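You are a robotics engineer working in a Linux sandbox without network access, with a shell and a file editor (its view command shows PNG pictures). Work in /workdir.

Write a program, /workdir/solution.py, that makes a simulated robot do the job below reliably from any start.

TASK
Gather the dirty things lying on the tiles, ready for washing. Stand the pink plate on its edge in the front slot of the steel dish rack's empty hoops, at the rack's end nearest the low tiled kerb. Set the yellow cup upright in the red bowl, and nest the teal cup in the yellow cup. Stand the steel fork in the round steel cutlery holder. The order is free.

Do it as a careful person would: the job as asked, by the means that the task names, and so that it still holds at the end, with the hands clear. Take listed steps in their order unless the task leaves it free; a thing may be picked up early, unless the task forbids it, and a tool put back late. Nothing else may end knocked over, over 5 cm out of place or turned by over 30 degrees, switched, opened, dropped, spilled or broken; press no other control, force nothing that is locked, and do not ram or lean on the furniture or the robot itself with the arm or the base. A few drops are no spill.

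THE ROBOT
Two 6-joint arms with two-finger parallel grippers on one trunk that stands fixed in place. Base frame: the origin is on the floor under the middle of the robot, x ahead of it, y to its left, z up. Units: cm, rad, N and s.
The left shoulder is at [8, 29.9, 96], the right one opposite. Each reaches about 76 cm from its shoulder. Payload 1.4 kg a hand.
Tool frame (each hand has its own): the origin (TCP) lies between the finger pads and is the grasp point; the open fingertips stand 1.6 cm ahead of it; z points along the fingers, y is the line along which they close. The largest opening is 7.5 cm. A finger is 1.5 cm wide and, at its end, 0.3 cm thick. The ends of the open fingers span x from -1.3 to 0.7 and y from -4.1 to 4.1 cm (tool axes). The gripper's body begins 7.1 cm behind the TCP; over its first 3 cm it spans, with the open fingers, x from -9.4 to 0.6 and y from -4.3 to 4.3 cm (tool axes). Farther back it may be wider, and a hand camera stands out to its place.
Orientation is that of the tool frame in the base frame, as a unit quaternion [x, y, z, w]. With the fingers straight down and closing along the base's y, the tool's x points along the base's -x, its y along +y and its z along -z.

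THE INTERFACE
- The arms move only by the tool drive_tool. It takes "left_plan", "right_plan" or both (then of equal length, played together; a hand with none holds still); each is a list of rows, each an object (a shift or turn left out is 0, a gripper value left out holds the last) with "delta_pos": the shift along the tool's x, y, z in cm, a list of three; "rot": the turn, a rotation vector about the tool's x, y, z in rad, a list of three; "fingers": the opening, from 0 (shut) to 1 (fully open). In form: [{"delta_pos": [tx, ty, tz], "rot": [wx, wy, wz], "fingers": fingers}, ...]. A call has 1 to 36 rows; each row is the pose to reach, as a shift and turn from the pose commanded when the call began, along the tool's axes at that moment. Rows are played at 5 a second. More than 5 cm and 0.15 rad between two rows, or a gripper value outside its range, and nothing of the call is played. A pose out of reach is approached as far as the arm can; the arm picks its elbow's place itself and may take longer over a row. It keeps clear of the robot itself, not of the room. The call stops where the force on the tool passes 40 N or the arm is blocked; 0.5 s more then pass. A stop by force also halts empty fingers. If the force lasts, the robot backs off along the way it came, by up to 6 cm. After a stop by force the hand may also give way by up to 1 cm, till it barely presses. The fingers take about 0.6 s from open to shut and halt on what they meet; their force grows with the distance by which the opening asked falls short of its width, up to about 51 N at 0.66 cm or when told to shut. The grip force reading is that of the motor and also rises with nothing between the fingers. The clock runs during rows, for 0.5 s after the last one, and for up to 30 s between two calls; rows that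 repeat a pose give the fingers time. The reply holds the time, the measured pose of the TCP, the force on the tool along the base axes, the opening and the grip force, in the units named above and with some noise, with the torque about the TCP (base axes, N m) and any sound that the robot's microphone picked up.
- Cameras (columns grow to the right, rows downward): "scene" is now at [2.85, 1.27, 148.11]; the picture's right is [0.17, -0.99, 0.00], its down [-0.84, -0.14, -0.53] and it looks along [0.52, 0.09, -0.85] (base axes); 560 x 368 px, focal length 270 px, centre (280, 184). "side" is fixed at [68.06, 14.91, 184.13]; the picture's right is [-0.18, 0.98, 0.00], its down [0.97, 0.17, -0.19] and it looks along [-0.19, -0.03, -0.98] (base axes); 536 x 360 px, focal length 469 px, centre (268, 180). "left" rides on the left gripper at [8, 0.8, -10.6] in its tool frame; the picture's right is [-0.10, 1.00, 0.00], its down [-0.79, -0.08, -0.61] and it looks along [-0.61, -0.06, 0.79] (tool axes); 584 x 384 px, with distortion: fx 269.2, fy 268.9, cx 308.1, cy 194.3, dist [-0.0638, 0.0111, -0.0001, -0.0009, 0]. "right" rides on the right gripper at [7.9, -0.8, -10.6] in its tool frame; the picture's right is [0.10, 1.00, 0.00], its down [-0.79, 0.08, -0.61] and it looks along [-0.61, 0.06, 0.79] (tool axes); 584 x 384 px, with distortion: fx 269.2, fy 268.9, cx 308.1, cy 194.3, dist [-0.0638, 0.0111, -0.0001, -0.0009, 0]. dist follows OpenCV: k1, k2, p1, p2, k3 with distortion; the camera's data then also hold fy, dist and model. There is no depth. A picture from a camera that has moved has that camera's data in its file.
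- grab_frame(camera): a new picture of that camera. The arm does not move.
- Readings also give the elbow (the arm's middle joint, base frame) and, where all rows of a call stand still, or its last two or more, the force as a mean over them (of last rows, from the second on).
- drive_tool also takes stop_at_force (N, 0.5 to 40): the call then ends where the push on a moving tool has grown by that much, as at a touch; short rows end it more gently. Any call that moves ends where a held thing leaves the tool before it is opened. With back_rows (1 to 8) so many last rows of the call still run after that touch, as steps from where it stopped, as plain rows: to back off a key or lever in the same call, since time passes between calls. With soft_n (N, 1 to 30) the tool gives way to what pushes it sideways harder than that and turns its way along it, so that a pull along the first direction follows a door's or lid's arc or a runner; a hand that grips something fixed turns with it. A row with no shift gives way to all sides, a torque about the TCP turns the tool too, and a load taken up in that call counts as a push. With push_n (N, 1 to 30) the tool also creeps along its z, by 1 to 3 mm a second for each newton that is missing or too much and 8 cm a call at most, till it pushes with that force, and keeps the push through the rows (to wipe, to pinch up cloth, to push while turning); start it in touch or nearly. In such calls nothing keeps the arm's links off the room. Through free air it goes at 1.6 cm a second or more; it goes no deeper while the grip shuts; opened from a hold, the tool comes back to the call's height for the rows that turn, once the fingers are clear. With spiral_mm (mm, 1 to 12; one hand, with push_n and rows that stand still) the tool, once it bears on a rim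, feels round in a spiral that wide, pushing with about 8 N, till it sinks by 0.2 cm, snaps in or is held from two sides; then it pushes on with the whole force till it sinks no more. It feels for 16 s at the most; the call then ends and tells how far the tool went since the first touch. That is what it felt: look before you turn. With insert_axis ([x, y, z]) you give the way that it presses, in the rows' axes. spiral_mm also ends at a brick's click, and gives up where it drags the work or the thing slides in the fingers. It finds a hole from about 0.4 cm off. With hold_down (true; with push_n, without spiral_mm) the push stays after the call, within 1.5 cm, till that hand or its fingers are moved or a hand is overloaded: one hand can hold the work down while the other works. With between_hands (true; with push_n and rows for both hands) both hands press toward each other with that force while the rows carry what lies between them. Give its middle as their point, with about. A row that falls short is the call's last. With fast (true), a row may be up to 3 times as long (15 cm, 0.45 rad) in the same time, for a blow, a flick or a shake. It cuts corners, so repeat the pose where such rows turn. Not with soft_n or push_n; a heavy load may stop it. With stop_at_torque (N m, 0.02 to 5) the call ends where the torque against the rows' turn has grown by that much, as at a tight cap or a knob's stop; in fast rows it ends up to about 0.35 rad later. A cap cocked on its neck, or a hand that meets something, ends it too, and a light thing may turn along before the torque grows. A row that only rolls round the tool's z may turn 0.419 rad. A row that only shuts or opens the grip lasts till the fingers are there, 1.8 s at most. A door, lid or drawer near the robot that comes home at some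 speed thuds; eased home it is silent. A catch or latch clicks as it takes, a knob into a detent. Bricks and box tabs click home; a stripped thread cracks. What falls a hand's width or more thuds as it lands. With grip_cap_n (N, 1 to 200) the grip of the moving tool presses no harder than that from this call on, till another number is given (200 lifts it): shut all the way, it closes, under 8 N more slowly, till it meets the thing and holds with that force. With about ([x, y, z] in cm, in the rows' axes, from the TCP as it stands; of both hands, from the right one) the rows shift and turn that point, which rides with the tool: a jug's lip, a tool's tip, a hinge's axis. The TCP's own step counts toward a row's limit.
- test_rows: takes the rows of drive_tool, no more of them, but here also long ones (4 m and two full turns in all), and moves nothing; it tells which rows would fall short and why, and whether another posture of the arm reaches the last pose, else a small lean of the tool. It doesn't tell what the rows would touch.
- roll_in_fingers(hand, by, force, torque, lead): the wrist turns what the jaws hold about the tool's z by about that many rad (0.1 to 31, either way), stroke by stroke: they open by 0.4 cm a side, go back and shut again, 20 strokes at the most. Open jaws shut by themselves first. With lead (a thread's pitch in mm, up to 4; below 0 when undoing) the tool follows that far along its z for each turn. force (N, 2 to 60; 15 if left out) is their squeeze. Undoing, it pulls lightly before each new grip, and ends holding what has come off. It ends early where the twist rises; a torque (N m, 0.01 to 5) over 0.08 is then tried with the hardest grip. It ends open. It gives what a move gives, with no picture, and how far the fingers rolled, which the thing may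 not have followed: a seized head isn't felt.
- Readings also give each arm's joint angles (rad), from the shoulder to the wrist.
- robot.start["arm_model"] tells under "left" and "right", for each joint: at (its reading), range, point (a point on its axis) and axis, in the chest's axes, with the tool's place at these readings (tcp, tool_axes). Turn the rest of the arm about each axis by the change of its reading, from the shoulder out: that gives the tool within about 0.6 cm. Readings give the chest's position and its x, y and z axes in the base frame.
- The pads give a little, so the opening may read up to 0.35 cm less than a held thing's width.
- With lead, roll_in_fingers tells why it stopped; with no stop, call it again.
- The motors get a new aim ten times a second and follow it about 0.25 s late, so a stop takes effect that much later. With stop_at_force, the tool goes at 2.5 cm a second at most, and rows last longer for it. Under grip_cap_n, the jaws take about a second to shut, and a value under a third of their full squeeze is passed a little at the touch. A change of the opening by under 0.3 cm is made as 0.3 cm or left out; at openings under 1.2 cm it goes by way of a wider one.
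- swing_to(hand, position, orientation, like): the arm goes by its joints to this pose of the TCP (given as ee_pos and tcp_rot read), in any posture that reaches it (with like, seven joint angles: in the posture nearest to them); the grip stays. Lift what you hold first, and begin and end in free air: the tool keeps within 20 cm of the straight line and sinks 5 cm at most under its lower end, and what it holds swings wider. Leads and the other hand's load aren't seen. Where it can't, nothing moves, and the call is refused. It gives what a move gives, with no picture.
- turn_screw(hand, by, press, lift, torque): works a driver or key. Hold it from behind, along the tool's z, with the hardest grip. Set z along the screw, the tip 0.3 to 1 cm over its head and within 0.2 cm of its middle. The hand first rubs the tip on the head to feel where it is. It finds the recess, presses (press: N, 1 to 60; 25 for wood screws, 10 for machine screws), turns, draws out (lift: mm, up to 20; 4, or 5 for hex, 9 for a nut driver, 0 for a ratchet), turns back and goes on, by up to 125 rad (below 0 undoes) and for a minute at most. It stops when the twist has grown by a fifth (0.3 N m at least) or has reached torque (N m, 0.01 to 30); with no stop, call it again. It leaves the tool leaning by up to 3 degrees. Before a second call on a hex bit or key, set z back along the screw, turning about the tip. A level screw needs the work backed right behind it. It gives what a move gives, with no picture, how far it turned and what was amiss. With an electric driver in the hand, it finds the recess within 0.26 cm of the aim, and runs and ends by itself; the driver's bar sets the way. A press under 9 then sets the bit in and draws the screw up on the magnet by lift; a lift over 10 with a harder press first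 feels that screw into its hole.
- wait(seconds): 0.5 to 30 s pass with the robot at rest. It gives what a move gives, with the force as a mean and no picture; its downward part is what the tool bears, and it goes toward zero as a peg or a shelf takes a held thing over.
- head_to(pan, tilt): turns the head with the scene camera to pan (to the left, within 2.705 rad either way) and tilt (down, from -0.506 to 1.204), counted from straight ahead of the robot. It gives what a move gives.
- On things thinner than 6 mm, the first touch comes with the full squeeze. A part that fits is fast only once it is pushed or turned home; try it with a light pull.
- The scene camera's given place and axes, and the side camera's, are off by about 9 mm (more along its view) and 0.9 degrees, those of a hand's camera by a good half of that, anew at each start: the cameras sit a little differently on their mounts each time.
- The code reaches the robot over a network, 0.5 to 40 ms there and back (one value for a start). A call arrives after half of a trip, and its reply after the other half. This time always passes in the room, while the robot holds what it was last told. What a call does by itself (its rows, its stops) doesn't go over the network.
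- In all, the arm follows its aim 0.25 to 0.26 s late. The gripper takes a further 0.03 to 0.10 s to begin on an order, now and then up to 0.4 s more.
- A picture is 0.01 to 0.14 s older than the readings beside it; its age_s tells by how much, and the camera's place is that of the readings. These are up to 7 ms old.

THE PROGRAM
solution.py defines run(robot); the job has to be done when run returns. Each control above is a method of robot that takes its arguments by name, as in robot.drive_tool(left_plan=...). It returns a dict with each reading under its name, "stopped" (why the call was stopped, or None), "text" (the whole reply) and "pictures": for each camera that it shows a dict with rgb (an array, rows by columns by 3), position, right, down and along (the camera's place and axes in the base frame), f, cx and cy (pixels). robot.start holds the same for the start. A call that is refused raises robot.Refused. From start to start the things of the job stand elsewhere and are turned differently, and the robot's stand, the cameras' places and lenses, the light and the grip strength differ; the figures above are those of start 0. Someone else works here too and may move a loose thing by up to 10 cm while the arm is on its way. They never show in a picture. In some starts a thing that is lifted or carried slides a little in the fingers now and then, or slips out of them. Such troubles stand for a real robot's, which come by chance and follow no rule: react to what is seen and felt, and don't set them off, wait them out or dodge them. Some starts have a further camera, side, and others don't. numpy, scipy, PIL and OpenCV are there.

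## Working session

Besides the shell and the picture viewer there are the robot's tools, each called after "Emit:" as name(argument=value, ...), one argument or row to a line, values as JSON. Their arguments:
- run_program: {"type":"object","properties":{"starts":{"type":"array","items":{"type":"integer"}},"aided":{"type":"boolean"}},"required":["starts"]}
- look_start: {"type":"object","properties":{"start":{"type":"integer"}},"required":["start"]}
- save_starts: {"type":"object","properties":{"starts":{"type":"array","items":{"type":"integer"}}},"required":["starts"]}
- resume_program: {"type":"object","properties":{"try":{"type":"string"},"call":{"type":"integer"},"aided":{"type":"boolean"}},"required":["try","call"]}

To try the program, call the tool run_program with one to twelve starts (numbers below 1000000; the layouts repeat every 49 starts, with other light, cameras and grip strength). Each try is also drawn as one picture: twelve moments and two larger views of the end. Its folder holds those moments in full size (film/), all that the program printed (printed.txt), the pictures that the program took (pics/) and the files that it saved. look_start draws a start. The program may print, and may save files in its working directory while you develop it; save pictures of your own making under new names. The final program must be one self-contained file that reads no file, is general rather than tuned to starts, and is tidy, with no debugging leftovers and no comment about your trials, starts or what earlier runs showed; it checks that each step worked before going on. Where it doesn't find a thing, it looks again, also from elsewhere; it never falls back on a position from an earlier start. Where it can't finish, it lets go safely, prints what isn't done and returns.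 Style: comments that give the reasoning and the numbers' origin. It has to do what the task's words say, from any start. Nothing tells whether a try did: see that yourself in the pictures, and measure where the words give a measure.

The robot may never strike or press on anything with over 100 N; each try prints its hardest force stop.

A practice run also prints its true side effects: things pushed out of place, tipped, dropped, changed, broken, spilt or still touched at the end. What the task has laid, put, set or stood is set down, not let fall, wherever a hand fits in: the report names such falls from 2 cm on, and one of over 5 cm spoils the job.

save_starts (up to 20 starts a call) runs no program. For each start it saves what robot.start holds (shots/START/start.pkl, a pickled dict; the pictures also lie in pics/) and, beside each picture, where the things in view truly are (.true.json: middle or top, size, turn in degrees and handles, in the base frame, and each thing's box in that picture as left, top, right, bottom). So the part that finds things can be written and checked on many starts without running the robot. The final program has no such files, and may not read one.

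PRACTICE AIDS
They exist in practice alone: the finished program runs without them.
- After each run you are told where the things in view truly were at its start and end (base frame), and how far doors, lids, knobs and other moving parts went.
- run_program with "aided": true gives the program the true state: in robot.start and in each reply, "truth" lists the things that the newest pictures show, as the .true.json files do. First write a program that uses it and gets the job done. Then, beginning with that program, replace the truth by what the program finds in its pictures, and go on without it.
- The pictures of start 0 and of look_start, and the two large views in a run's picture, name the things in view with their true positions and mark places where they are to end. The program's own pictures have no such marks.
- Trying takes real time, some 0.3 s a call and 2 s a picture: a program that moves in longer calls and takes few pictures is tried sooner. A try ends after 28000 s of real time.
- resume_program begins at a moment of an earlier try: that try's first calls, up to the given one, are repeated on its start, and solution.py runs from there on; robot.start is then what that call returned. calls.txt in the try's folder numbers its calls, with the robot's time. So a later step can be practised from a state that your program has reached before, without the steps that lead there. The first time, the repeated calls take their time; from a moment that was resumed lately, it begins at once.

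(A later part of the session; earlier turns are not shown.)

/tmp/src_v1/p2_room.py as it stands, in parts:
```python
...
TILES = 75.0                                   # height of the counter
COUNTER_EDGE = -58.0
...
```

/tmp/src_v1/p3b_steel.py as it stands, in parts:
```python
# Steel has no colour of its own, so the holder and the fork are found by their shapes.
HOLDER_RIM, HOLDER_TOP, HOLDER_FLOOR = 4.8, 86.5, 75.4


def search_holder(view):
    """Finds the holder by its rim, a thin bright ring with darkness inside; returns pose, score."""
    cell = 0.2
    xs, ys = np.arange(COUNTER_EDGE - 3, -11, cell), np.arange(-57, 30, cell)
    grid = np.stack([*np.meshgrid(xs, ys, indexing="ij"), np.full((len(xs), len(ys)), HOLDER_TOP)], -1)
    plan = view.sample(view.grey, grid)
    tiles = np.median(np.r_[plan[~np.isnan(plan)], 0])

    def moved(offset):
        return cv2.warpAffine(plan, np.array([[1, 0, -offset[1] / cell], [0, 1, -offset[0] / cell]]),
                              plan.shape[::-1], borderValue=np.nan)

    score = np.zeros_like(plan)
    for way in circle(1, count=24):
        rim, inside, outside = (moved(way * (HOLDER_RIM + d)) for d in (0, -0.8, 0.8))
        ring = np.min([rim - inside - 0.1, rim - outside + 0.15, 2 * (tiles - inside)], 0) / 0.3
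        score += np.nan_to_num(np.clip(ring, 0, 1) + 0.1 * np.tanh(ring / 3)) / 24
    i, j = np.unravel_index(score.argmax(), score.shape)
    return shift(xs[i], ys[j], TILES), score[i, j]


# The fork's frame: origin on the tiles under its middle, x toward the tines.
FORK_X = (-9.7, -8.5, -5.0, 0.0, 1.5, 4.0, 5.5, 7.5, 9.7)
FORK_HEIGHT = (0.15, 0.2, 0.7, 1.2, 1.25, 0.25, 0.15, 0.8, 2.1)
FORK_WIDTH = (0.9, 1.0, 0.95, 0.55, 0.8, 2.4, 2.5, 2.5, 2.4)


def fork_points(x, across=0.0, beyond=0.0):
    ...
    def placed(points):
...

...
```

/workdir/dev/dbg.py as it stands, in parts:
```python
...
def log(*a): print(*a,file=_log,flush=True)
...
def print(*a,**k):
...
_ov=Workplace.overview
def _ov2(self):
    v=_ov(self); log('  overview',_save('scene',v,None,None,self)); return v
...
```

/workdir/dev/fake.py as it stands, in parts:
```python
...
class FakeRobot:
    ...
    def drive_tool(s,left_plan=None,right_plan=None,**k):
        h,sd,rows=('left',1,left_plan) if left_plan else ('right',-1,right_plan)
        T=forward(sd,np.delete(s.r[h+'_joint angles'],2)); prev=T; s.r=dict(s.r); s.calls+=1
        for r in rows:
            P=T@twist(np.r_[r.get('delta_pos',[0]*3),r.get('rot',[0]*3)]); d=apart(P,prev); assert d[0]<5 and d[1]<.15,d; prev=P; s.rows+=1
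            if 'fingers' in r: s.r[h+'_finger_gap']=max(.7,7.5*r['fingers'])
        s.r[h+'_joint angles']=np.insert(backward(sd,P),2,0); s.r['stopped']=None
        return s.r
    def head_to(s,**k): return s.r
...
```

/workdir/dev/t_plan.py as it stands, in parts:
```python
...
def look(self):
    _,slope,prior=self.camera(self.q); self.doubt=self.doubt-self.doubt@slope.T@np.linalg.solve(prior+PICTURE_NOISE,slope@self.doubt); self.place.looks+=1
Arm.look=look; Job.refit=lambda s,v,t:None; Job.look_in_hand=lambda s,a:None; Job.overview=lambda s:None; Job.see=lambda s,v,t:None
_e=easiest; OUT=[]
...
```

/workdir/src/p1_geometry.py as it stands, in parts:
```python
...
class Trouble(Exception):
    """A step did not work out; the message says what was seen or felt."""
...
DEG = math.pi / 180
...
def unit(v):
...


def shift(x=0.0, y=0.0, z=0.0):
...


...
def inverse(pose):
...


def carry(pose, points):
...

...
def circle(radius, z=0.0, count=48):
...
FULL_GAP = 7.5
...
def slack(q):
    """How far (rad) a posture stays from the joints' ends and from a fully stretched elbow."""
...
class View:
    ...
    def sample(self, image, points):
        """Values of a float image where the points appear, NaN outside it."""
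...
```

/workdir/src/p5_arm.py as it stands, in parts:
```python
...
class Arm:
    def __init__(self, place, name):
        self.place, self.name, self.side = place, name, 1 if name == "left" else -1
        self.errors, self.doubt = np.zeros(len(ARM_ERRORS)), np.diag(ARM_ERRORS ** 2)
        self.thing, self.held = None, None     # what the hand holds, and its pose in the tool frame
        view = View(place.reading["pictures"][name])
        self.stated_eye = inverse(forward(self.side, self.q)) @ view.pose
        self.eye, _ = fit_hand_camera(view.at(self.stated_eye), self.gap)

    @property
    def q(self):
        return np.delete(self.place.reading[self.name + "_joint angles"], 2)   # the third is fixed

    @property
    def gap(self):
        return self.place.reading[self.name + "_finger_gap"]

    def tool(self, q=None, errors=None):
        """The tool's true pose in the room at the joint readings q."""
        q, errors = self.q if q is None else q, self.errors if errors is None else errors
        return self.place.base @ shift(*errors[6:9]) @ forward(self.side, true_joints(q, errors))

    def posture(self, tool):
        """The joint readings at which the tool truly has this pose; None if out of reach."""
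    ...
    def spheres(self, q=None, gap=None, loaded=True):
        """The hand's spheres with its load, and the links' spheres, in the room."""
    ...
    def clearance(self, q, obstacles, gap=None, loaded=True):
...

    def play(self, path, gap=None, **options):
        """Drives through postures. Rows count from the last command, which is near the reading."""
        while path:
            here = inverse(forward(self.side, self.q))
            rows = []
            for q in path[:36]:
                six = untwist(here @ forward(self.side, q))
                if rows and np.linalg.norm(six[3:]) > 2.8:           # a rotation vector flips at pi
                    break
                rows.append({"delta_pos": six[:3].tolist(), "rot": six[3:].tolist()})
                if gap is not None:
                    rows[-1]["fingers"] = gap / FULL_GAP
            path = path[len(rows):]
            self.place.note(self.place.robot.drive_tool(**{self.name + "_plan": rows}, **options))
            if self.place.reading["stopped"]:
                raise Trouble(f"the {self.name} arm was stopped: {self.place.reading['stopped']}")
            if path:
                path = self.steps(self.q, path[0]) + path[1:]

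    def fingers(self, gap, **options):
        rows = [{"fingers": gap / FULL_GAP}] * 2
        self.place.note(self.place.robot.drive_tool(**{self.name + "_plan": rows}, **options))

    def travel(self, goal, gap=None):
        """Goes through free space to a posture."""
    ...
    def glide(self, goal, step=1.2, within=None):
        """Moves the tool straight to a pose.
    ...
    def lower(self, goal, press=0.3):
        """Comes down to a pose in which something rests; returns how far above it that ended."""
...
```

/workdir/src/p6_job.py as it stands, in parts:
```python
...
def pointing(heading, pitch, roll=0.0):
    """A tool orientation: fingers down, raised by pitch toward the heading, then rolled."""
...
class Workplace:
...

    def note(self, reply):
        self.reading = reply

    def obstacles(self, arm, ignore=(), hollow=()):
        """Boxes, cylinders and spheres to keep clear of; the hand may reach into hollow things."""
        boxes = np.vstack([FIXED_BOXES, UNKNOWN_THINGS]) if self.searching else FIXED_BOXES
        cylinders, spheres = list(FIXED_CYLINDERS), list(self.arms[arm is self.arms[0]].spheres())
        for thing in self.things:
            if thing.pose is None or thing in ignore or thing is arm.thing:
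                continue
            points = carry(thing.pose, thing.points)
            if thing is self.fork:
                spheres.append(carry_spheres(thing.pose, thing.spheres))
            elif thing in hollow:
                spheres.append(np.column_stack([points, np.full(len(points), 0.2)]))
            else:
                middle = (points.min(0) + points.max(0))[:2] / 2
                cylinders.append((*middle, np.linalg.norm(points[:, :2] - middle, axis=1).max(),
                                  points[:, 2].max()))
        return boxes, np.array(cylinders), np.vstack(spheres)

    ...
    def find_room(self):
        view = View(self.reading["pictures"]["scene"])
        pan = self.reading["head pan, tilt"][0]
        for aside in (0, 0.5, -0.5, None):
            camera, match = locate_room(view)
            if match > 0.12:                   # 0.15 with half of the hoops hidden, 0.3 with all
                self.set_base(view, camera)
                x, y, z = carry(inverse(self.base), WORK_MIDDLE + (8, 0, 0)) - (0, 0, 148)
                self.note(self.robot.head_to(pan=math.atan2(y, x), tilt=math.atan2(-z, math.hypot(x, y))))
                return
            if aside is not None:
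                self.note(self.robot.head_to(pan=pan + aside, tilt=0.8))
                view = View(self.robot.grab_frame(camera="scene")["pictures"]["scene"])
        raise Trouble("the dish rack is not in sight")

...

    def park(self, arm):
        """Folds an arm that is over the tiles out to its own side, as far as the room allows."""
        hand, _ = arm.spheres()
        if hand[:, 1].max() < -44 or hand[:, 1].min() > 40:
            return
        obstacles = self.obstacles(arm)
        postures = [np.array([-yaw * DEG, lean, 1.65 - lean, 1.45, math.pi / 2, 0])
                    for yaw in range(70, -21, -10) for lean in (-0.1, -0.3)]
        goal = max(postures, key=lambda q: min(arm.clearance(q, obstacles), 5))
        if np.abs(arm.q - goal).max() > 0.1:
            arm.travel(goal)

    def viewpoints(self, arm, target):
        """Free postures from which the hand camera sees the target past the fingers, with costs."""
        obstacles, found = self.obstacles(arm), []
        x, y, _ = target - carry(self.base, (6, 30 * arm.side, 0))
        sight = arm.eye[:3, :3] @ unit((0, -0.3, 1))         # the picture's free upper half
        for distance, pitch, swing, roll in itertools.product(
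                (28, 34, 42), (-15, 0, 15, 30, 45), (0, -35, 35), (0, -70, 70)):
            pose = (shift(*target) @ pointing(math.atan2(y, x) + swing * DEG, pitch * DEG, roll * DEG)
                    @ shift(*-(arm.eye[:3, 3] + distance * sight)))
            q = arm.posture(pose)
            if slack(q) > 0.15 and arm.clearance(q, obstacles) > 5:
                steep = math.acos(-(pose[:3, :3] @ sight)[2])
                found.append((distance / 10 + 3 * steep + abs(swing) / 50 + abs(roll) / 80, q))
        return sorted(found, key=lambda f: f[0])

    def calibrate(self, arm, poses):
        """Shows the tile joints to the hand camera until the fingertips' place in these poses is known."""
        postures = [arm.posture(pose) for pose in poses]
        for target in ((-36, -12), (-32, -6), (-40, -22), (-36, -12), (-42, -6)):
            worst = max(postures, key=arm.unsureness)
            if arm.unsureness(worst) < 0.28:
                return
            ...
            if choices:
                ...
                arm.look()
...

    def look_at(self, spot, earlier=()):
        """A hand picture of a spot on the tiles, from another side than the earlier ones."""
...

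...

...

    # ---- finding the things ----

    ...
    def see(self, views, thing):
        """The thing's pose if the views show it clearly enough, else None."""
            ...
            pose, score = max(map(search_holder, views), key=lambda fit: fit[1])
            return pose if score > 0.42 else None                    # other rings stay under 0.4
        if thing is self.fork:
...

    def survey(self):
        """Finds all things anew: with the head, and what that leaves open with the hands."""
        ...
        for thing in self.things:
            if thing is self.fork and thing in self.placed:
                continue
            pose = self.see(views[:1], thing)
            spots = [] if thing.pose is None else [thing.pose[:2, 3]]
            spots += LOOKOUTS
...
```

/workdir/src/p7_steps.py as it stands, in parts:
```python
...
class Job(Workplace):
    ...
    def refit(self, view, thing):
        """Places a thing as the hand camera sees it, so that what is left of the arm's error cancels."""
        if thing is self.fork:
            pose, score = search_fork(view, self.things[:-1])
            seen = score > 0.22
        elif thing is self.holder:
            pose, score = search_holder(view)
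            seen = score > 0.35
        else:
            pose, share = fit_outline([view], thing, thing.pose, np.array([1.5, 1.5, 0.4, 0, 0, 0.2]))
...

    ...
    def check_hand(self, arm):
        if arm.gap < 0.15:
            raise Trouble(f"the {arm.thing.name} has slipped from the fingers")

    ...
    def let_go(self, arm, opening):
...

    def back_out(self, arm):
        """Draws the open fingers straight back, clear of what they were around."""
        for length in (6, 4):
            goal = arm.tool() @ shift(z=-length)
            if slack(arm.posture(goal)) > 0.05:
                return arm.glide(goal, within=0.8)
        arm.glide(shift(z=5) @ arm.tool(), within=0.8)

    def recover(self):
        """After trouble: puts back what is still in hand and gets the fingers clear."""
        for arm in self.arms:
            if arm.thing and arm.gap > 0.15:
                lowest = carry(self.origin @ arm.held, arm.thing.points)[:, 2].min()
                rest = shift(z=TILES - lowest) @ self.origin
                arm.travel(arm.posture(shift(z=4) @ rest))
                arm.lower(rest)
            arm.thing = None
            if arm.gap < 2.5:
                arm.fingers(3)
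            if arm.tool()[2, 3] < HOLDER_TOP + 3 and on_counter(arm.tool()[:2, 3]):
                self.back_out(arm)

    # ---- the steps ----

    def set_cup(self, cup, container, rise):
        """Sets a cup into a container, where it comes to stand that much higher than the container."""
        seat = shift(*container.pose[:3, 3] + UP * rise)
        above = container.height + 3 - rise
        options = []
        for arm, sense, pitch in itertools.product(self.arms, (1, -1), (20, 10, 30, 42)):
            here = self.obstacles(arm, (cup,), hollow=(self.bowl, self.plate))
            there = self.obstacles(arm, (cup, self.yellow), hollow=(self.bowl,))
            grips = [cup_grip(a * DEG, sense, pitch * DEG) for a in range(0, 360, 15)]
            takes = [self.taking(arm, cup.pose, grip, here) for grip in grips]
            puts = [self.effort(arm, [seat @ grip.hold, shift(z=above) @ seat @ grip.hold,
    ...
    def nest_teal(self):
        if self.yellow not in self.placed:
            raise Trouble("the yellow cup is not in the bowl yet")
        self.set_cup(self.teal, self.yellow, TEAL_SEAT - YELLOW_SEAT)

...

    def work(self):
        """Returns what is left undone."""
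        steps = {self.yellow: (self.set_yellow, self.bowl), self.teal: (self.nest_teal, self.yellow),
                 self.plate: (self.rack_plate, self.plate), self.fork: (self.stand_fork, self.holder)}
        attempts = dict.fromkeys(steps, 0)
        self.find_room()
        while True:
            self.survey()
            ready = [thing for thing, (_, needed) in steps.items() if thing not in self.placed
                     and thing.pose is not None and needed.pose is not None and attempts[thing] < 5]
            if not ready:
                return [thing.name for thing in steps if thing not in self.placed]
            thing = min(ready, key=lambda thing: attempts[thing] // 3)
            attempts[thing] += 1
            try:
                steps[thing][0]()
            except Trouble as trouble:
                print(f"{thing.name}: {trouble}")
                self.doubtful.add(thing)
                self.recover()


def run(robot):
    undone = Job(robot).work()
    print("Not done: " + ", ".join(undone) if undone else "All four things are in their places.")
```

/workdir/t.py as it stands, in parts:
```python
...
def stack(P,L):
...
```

```bash
cd /workdir && python3 - <<'E'
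import re
def sub(f,a,b,n=1):
    s=open(f).read(); assert s.count(a)>=1,(f,a); open(f,'w').write(s.replace(a,b,n))
# ---- holder search
s=open('src/p3b_steel.py').read()
i=s.index('def search_holder'); j=s.index("# The fork's frame")
s=s[:i]+'''def search_holder(view):
    """Finds the holder by its rim, a thin bright ring; returns its pose and a score up to 1.

    Only the edges' directions count, not their strength, so dim light does no harm.
    """
    cell = 0.2
    xs, ys = np.arange(COUNTER_EDGE - 3, -11, cell), np.arange(-57, 30, cell)
    grid = np.stack([*np.meshgrid(xs, ys, indexing="ij"), np.full((len(xs), len(ys)), HOLDER_TOP)], -1)
    plan, sight = view.sample(view.grey, grid), view.pose[:3, 3] - grid
    plan[sight[..., 2] < 0.5 * np.linalg.norm(sight, axis=-1)] = np.nan      # too flat a view
    slope = np.nan_to_num(np.stack(np.gradient(cv2.GaussianBlur(plan, (5, 5), 0.8), cell), -1))
    strength = np.linalg.norm(slope, axis=-1) + 1e-6

    def moved(image, offset):
        move = np.array([[1, 0, -offset[1] / cell], [0, 1, -offset[0] / cell]])
        return cv2.warpAffine(image, move, image.shape[::-1])

    score = np.zeros(plan.shape)
    for way in circle(1, count=32)[:, :2]:
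        rising = (slope @ way / strength) ** 15 * strength / (strength + 0.2)
        score += 2 * moved(rising, way * (HOLDER_RIM - 0.25))
        score -= np.minimum(moved(rising, way * (HOLDER_RIM + 0.25)), 0)
    i, j = np.unravel_index(score.argmax(), score.shape)
    return shift(xs[i], ys[j], TILES), score[i, j] / (3 * 32)


'''+s[j:]
s=s.replace('HOLDER_RIM, HOLDER_TOP, HOLDER_FLOOR = 4.8,','HOLDER_RIM, HOLDER_TOP, HOLDER_FLOOR = 4.85,')
open('src/p3b_steel.py','w').write(s)
sub('src/p6_job.py','''return pose if score > 0.42 else None                    # other rings stay under 0.4''','''return pose if score > 0.33 else None                    # it scores 0.4 or more, others 0.28''')
sub('src/p7_steps.py','''        elif thing is self.holder:
            pose, score = search_holder(view)
            seen = score > 0.35
''','')
E
cd dev && python3 hset.py | tail -8
```

```text
257 176 [-0.98 -0.98 -0.95 -0.95 -0.94 -0.93 -0.92 -0.9  -0.89 -0.89 -0.88 -0.88 -0.87 -0.87 -0.87 -0.87 -0.86 -0.86 -0.86 -0.85 -0.85 -0.85 -0.85 -0.85 -0.85 -0.85 -0.85 -0.85
 -0.85 -0.85 -0.85 -0.84 -0.84 -0.84 -0.84 -0.84 -0.84 -0.84 -0.83 -0.83 -0.83 -0.83 -0.83 -0.83 -0.83 -0.83 -0.82 -0.82 -0.82 -0.82 -0.81 -0.81 -0.81 -0.81 -0.81 -0.8
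 -0.8  -0.8  -0.8  -0.79 -0.79 -0.78 -0.78 -0.77 -0.77 -0.75 -0.73 -0.72 -0.72 -0.72  0.17  0.2   0.22  0.26  0.26  0.27  0.35  0.36  0.36  0.37  0.38  0.39  0.4   0.4
  0.41  0.41  0.41  0.41  0.42  0.42  0.42  0.42  0.42  0.43  0.43  0.43  0.43  0.43  0.43  0.43  0.43  0.43  0.44  0.44  0.44  0.44  0.44  0.44  0.44  0.44  0.44  0.44
  0.44  0.44  0.44  0.44  0.45  0.45  0.45  0.45  0.45  0.45  0.46  0.46  0.46  0.46  0.46  0.47  0.48  0.48  0.48  0.48  0.48  0.48  0.48  0.48  0.48  0.49  0.49  0.49
  0.49  0.49  0.49  0.49  0.49  0.49  0.49  0.5   0.5   0.5   0.5   0.5   0.5   0.5   0.51  0.51  0.52  0.53  0.53  0.53  0.53  0.53  0.55  0.56  0.56  0.57  0.57  0.57
  0.58  0.58  0.66  0.66  0.67  0.67  0.68  0.7 ]
```

```bash
cd /workdir && cat > dev/ed.py <<'E'
def sub(f,a,b,n=1):
    f='/workdir/src/'+f; s=open(f).read(); assert s.count(a)>=1,(f,a); open(f,'w').write(s.replace(a,b,n))
def span(f,a,b,new):
    f='/workdir/src/'+f; s=open(f).read(); i=s.index(a); j=len(s) if b is None else s.index(b,i+1); open(f,'w').write(s[:i]+new+s[j:])
E
cd dev && python3 - <<'E'
from ed import *
# ---- arm
sub('p5_arm.py','''    def tool(self, q=None, errors=None):''','''    @property
    def gripping(self):
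        """Empty fingers shut to nothing, and fingers that have come loose press with nothing."""
        return self.gap > 0.15 and self.place.reading[self.name + "_grasp_force"] > 5

    def tool(self, q=None, errors=None):''')
sub('p5_arm.py','''    def play(self, path, gap=None, **options):''','''    def drive(self, rows, **options):
        robot = self.place.robot
        try:
            self.place.reading = robot.drive_tool(**{self.name + "_plan": rows}, **options)
        except robot.Refused as refusal:
            raise Trouble(f"a move of the {self.name} arm was refused: {refusal}") from refusal

    def play(self, path, gap=None, **options):''')
sub('p5_arm.py','''            self.place.note(self.place.robot.drive_tool(**{self.name + "_plan": rows}, **options))
            if self''','''            self.drive(rows, **options)
            if self''')
sub('p5_arm.py','''        rows = [{"fingers": gap / FULL_GAP}] * 2
        self.place.note(self.place.robot.drive_tool(**{self.name + "_plan": rows}, **options))''','''        self.drive([{"fingers": gap / FULL_GAP}] * 2, **options)''')
# ---- workplace
sub('p6_job.py','''    def note(self, reply):
        self.reading = reply

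''','''    def other(self, arm):
        return self.arms[arm is self.arms[0]]

''')
sub('p6_job.py','list(self.arms[arm is self.arms[0]].spheres())','list(self.other(arm).spheres())')
sub('p6_job.py','''            if thing is self.fork:
                spheres''','''            if thing is self.fork and thing in self.placed:
                cylinders.append((*self.holder.pose[:2, 3], 9, 94))  # its handle may lean any way
            elif thing is self.fork:
                spheres''')
sub('p6_job.py','''                self.note(self.robot.head_to(pan=math.atan2(y, x), tilt=math.atan2(-z, math.hypot(x, y))))''','''                self.robot.head_to(pan=math.atan2(y, x), tilt=min(1.2, math.atan2(-z, math.hypot(x, y))))''')
sub('p6_job.py','''self.note(self.robot.head_to(pan=pan + aside, tilt=0.8))''','''self.robot.head_to(pan=pan + aside, tilt=0.8)''')
span('p6_job.py','    def park(self, arm):','    def calibrate','''    def park(self, arm):
        """Folds an arm that is over the tiles out to its own side, as far as the room allows."""
        hand, _ = arm.spheres()
        if hand[:, 1].max() < -44 or hand[:, 1].min() > 40:
            return
        obstacles = self.obstacles(arm)
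        postures = [np.array([-yaw * DEG, lean, 1.65 - lean, 1.45, math.pi / 2, 0])
                    for yaw in range(70, -21, -10) for lean in (-0.1, -0.3)]
        for goal in sorted(postures, key=lambda q: -min(arm.clearance(q, obstacles), 5))[:3]:
            try:
                if np.abs(arm.q - goal).max() > 0.1:
                    arm.travel(goal)
                return
            except Trouble as trouble:
                print(f"parking: {trouble}")

    def viewpoints(self, arm, target, steepness=3):
        """Free postures from which the hand camera sees the target past the fingers, with costs."""
        obstacles, found = self.obstacles(arm), []
        x, y, _ = target - carry(self.base, (6, 30 * arm.side, 0))
        sight = arm.eye[:3, :3] @ unit((0, -0.3, 1))         # the picture's free upper half
        for distance, pitch, swing, roll in itertools.product(
                (28, 34, 42), (-20, -8, 5, 18, 30, 45), (0, -35, 35), (0, -70, 70)):
            pose = (shift(*target) @ pointing(math.atan2(y, x) + swing * DEG, pitch * DEG, roll * DEG)
                    @ shift(*-(arm.eye[:3, 3] + distance * sight)))
            q = arm.posture(pose)
            if slack(q) > 0.15 and arm.clearance(q, obstacles) > 4:
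                slant = math.acos(-(pose[:3, :3] @ sight)[2])
                found.append((distance / 10 + steepness * slant + abs(swing) / 50 + abs(roll) / 80, q))
        return sorted(found, key=lambda f: f[0])

''')
span('p6_job.py','    def look_at(self','    # ---- finding the things','''    def look_at(self, spot, earlier=(), steepness=3):
        """A picture of a spot by an empty hand, 30 degrees off the earlier ones; None if none gets there."""
        target = np.array([*spot, TILES + 3])

        def cost(choice):
            cost, arm, q = choice
            sight = unit((arm.tool(q) @ arm.eye)[:3, 3] - target)
            return cost + sum(12 * max(0, sight @ unit(view.pose[:3, 3] - target) - 0.85) for view in earlier)

        choices = [(cost, arm, q) for arm in self.arms if arm.thing is None
                   for cost, q in self.viewpoints(arm, target, steepness)]
        for _, arm, q in sorted(choices, key=cost)[:3]:
            try:
                if self.other(arm).thing is None:
                    self.park(self.other(arm))
                self.calibrate(arm, [arm.tool(q)])
                arm.travel(q)
                return arm.look()
            except Trouble as trouble:
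                print(f"looking: {trouble}")
        return None

    def look_into_holder(self):
        """Whether the fork stands in the holder, by a look straight down onto its white floor."""
        view = self.look_at(self.holder.pose[:2, 3], steepness=20)
        pose = None if view is None else self.see([view], self.holder)
        return pose is not None and floor_covered(view, pose) > 1.0

''')
sub('p3b_steel.py',"# The fork's frame",'''def floor_covered(view, pose):
    """How much (cm2) of the holder's white floor, as far as it shows, something darker covers."""
    steps = np.arange(-4, 4.01, 0.1)
    floor = np.array([(x, y, HOLDER_FLOOR - TILES) for x in steps for y in steps if math.hypot(x, y) < 4])
    eye = carry(inverse(pose), view.pose[:3, 3])
    at_rim = floor + (eye - floor) * (HOLDER_TOP - HOLDER_FLOOR) / (eye[2] - floor[0, 2])
    grey = view.sample(view.grey, carry(pose, floor[np.linalg.norm(at_rim[:, :2], axis=1) < 4.2]))
    return np.sum(grey < np.percentile(grey, 70) - 0.4) * 0.01 if len(grey) else 0.0


# The fork's frame''')
# ---- steps
sub('p7_steps.py','''        if arm.gap < 0.15:
            raise Trouble(f"the {arm.thing.name} has slipped''','''        if not arm.gripping:
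            raise Trouble(f"the {arm.thing.name} has slipped''')
span('p7_steps.py','    def back_out(self, arm):','    # ---- the steps','''    def back_out(self, arm):
        """Draws the open fingers straight back, clear of what they were around."""
        ways = [arm.tool() @ shift(z=-6), arm.tool() @ shift(z=-4), shift(z=5) @ arm.tool()]
        for goal in ways:
            if slack(arm.posture(goal)) > 0.05:
                return arm.glide(goal, within=0.8)

    def put_back(self, arm):
        """Sets the thing in hand down where it was taken."""
        lowest = carry(self.origin @ arm.held, arm.thing.points)[:, 2].min()
        rest = shift(z=min(0, TILES + 1 - lowest)) @ self.origin
        if slack(arm.posture(shift(z=5) @ arm.tool())) > 0.05:
            arm.glide(shift(z=5) @ arm.tool())
        arm.travel(arm.posture(shift(z=4) @ rest))
        arm.lower(rest)

    def recover(self):
        """After trouble: puts back what is still in hand and gets the fingers clear."""
        for arm in self.arms:
            for _ in range(3):
                try:
                    if arm.thing and arm.gripping:
                        self.put_back(arm)
                    if arm.thing:
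                        self.let_go(arm, 3)
                    elif arm.gap < 2.5:
                        arm.fingers(3)
                    if arm.clearance(arm.q, self.obstacles(arm)) < 2.5:
                        self.back_out(arm)
                    break
                except Trouble as trouble:
                    print(f"clearing up: {trouble}")

''')
sub('p7_steps.py','''        if self.yellow not in self.placed:
            raise Trouble("the yellow cup is not in the bowl yet")
''','')
sub('p7_steps.py','''        self.back_out(arm)
        self.placed.add(fork)
''','''        self.back_out(arm)
        self.placed.add(fork)
        if not self.look_into_holder():
            self.placed.discard(fork)
            raise Trouble("the fork does not show in the holder")
''')
span('p7_steps.py','    def work(self):',None,'''    def work(self):
        """Does step after step, and looks afresh after each; returns what is left undone."""
        steps = {self.yellow: (self.set_yellow, self.bowl), self.teal: (self.nest_teal, self.yellow),
                 self.plate: (self.rack_plate, self.plate), self.fork: (self.stand_fork, self.holder)}
        attempts = dict.fromkeys(steps, 0)
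        self.find_room()
        while True:
            self.survey()
            undone = [thing for thing in steps if thing not in self.placed]
            ready = [thing for thing in undone if thing.pose is not None and attempts[thing] < 8
                     and steps[thing][1].pose is not None and steps[thing][1] not in set(undone) - {thing}]
            if not ready:
                return [thing.name for thing in undone]
            thing = min(ready, key=lambda thing: attempts[thing] // 3)   # doing the others may make room
            attempts[thing] += 1
            try:
                steps[thing][0]()
            except Trouble as trouble:
                print(f"{thing.name}: {trouble}")
                self.doubtful.add(thing)
                self.recover()


def run(robot):
    try:
        undone = Job(robot).work()
    except Trouble as trouble:
        undone = [f"the whole job, since {trouble}"]
    print("Not done: " + ", ".join(undone) if undone else "All four things are in their places.")
''')
E
cat > /workdir/dev/e_top.py <<'E'

_fc=floor_covered
def floor_covered(v,p):
    r=_fc(v,p); log('  COVERED',r,'eye',carry(inverse(p),v.pose[:3,3])); return r
_sf=Job.stand_fork
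def _sf2(self):
    if not hasattr(self,'_once'): self._once=1; self.look_into_holder()
    _sf(self)
Job.stand_fork=_sf2
E
cd /workdir; sed -i 's/^def _ov2(self):/def _ov2(self):/' dev/dbg.py; grep -n "note(" src/*.py dev/dbg.py dev/fake.py; dev/build.sh dev/dbg.py dev/e_top.py; cd dev; sed -i 's/^Arm.look=look;/Job.look_into_holder=lambda s:s.look_at(s.holder.pose[:2,3],steepness=20) or True; Arm.look=look;/' t_plan.py; sed -i "s/if 'fingers' in r: s.r\[h+'_finger_gap'\]=max(.7,7.5\*r\['fingers'\])/if 'fingers' in r: s.r[h+'_finger_gap']=max(.7,7.5*r['fingers']); s.r[h+'_grasp_force']=20/" fake.py; OMP_NUM_THREADS=1 python3 t_plan.py 0 | cut -c1-250
```

```text
1715 solution.py
0 yell l 1.9 | teal l 1.2 | draw_plate l 3.2 | rack_plate l 2.0 l35 s20 | stand_fork r 3.1 x-5 f+1 t20 s-19 rows 720 looks 14 6s
1 yell r 2.1 | teal l 1.2 | rack_plate l 2.1 l35 s0 | stand_fork r 3.2 x-5 f+1 t30 s-17 rows 663 looks 15 9s
2 yell r 1.6 | teal r 1.1 | rack_plate r 2.3 l40 s0 | move_fork r 3.9 x-2 f+1 t0 s0 | stand_fork r 1.9 x-5 f+1 t30 s0 rows 522 looks 11 6s
3 yell l 1.5 | teal l 1.1 | rack_plate l 2.2 l35 s10 | stand_fork r 2.0 x-5 f+1 t30 s0 rows 616 looks 17 9s
4 yell r 1.5 | teal r 1.1 | rack_plate l 3.9 l45 s20 | move_fork r 4.4 x-2 f+1 t0 s0 | stand_fork r 2.3 x-5 f+1 t30 s0 rows 701 looks 17 10s
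5 yell l 1.8 | teal l 1.1 | rack_plate l 4.3 l35 s20 | stand_fork l 2.3 x-5 f+1 t20 s0 rows 540 looks 14 5s
6 yell r 1.8 | teal l 1.1 | rack_plate l 2.7 l35 s10 | move_fork r 4.1 x-2 f+1 t0 s0 | stand_fork l 2.0 x-5 f+1 t30 s0 rows 709 looks 20 8s
7 yell r 1.6 | teal r 1.2 | rack_plate l 4.2 l35 s40 | move_fork r 4.2 x0 f-1 t-15 s0 | stand_fork r 2.1 x-5 f+1 t30 s0 rows 735 looks 17 15s
8 yell l 1.8 | teal l 1.1 | rack_plate l 2.4 l40 s0 | move_fork r 3.8 x-2 f+1 t0 s0 | stand_fork l 1.9 x-5 f+1 t30 s0 rows 668 looks 19 8s
9 yell l 1.9 | teal l 1.2 | rack_plate l 4.1 l35 s10 | move_fork l 3.7 x-2 f-1 t15 s0 | stand_fork l 1.9 x-5 f+1 t30 s0 rows 717 looks 13 8s
10 yell l 2.0 | teal l 1.2 | draw_plate l 3.3 | rack_plate l 2.2 l35 s20 | move_fork l 4.0 x-2 f-1 t0 s0 | stand_fork l 1.9 x-5 f+1 t30 s0 rows 657 looks 10 7s
11 yell l 1.6 | teal l 1.1 | rack_plate l 3.2 l35 s0 | stand_fork l 4.0 x-5 f+1 t20 s19 rows 565 looks 14 7s
12 yell l 1.7 | teal l 1.1 | draw_plate l 3.2 | rack_plate l 1.9 l35 s10 | move_fork r 5.5 x7 f+1 t-30 s0 | stand_fork l 2.0 x-5 f+1 t30 s0 rows 715 looks 15 9s
13 yell l 2.1 | teal r 1.4 | draw_plate l 4.8 | rack_plate l 3.2 l35 s30 | stand_fork r 1.7 x-5 f+1 t30 s0 rows 632 looks 13 5s
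14 yell l 1.5 | teal l 1.1 | draw_plate l 3.0 | rack_plate l 1.9 l35 s0 | move_fork l 4.3 x-2 f-1 t0 s0 | stand_fork l 2.0 x-5 f+1 t30 s0 rows 784 looks 12 9s
15 yell l 1.8 | teal l 1.2 | rack_plate l 1.9 l35 s0 | move_fork r 4.2 x0 f-1 t-15 s0 | stand_fork r 2.1 x-5 f+1 t30 s0 rows 727 looks 15 14s
16 yell l 1.5 | teal l 1.1 | rack_plate l 2.0 l35 s0 | stand_fork l 2.9 x-5 f+1 t30 s0 rows 526 looks 13 6s
17 yell l 1.7 | teal l 1.2 | draw_plate l 3.5 | rack_plate l 2.0 l35 s20 | stand_fork r 3.1 x-5 f+1 t20 s19 rows 722 looks 16 6s
18 yell l 1.6 | teal l 1.2 | draw_plate l 3.0 | rack_plate l 1.9 l35 s10 | move_fork r 4.5 x1 f+1 t-30 s0 | stand_fork l 1.9 x-5 f+1 t30 s0 rows 749 looks 16 8s
19 yell l 1.8 | teal l 1.1 | rack_plate l 2.2 l35 s20 | move_fork r 4.1 x-2 f+1 t0 s0 | stand_fork l 2.1 x-5 f+1 t30 s0 rows 757 looks 18 8s
20 yell l 2.0 | teal l 1.2 | rack_plate l 2.5 l35 s30 | stand_fork r 2.0 x-5 f+1 t30 s0 rows 615 looks 17 7s
21 yell l 1.8 | teal l 1.1 | rack_plate l 2.5 l35 s0 | move_fork r 3.9 x-2 f-1 t15 s0 | stand_fork l 1.9 x-5 f+1 t30 s0 rows 654 looks 15 8s
22 yell l 1.7 | teal l 1.1 | rack_plate l 2.1 l35 s10 | stand_fork r 3.0 x-5 f+1 t30 s-17 rows 567 looks 17 7s
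23 yell l 1.7 | teal l 1.2 | rack_plate l 1.8 l35 s0 | move_fork r 4.0 x-2 f-1 t30 s0 | stand_fork l 1.9 x-5 f+1 t30 s0 rows 647 looks 13 6s
24 yell l 1.7 | teal l 1.1 | rack_plate l 2.3 l40 s0 | stand_fork l 3.0 x-5 f+1 t30 s17 rows 609 looks 11 6s
25 yell l 1.5 | teal l 1.1 | rack_plate l 2.8 l40 s10 | stand_fork l 3.4 x-5 f+1 t20 s-19 rows 529 looks 13 6s
26 yell l 2.0 | teal l 1.2 | rack_plate l 4.3 l35 s20 | stand_fork r 3.3 x-5 f+1 t30 s-17 rows 632 looks 14 7s
27 yell r 1.7 | teal r 1.2 | rack_plate l 3.9 l35 s10 | stand_fork r 1.9 x-5 f+1 t30 s0 rows 660 looks 16 6s
28 yell l 1.8 | teal l 1.1 | rack_plate l 3.5 l40 s0 | stand_fork r 2.0 x-5 f+1 t30 s0 rows 581 looks 18 7s
29 yell l 1.7 | teal r 1.6 | draw_plate l 3.3 | rack_plate l 2.0 l35 s20 | stand_fork r 1.8 x-5 f+1 t30 s0 rows 661 looks 14 6s
30 yell l 1.7 | teal l 1.1 | rack_plate l 1.9 l35 s10 | stand_fork l 3.0 x-5 f+1 t30 s17 rows 622 looks 16 8s
31 yell r 1.5 | teal r 1.1 | rack_plate r 2.4 l40 s0 | stand_fork r 2.5 x-5 f+1 t30 s0 rows 501 looks 10 6s
32 yell l 1.8 | teal l 1.1 | draw_plate l 3.5 | rack_plate l 2.3 l40 s0 | stand_fork r 2.3 x-5 f+1 t30 s0 rows 646 looks 13 6s
33 yell l 1.8 | teal l 1.1 | rack_plate l 2.9 l40 s10 | move_fork l 3.8 x-2 f-1 t0 s0 | stand_fork l 1.9 x-5 f+1 t30 s0 rows 686 looks 18 8s
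34 yell r 1.5 | teal r 1.1 | rack_plate r 1.8 l35 s0 | move_fork r 6.9 x1 f-1 t-30 s0 | stand_fork r 2.1 x-5 f+1 t30 s0 rows 566 looks 16 9s
35 yell l 1.7 | teal l 1.1 | draw_plate l 3.8 | rack_plate l 2.0 l35 s10 | move_fork r 3.9 x-2 f+1 t-15 s0 | stand_fork l 2.0 x-5 f+1 t30 s0 rows 693 looks 15 8s
36 yell r 1.7 | teal l 1.2 | rack_plate l 2.4 l35 s0 | move_fork r 6.3 x-2 f-1 t-15 s0 | stand_fork r 2.7 x-5 f+1 t30 s0 rows 690 looks 16 9s
37 yell l 1.9 | teal r 1.4 | draw_plate l 3.5 | rack_plate l 2.0 l35 s20 | stand_fork r 1.8 x-5 f+1 t30 s0 rows 649 looks 12 5s
38 yell l 1.7 | teal l 1.1 | rack_plate l 3.9 l35 s0 | stand_fork r 3.6 x-5 f+1 t20 s19 rows 622 looks 14 9s
39 yell r 1.6 | teal l 1.2 | rack_plate l 2.4 l35 s10 | move_fork r 6.4 x-2 f-1 t0 s20 | stand_fork l 2.0 x-5 f+1 t30 s0 rows 762 looks 17 7s
```

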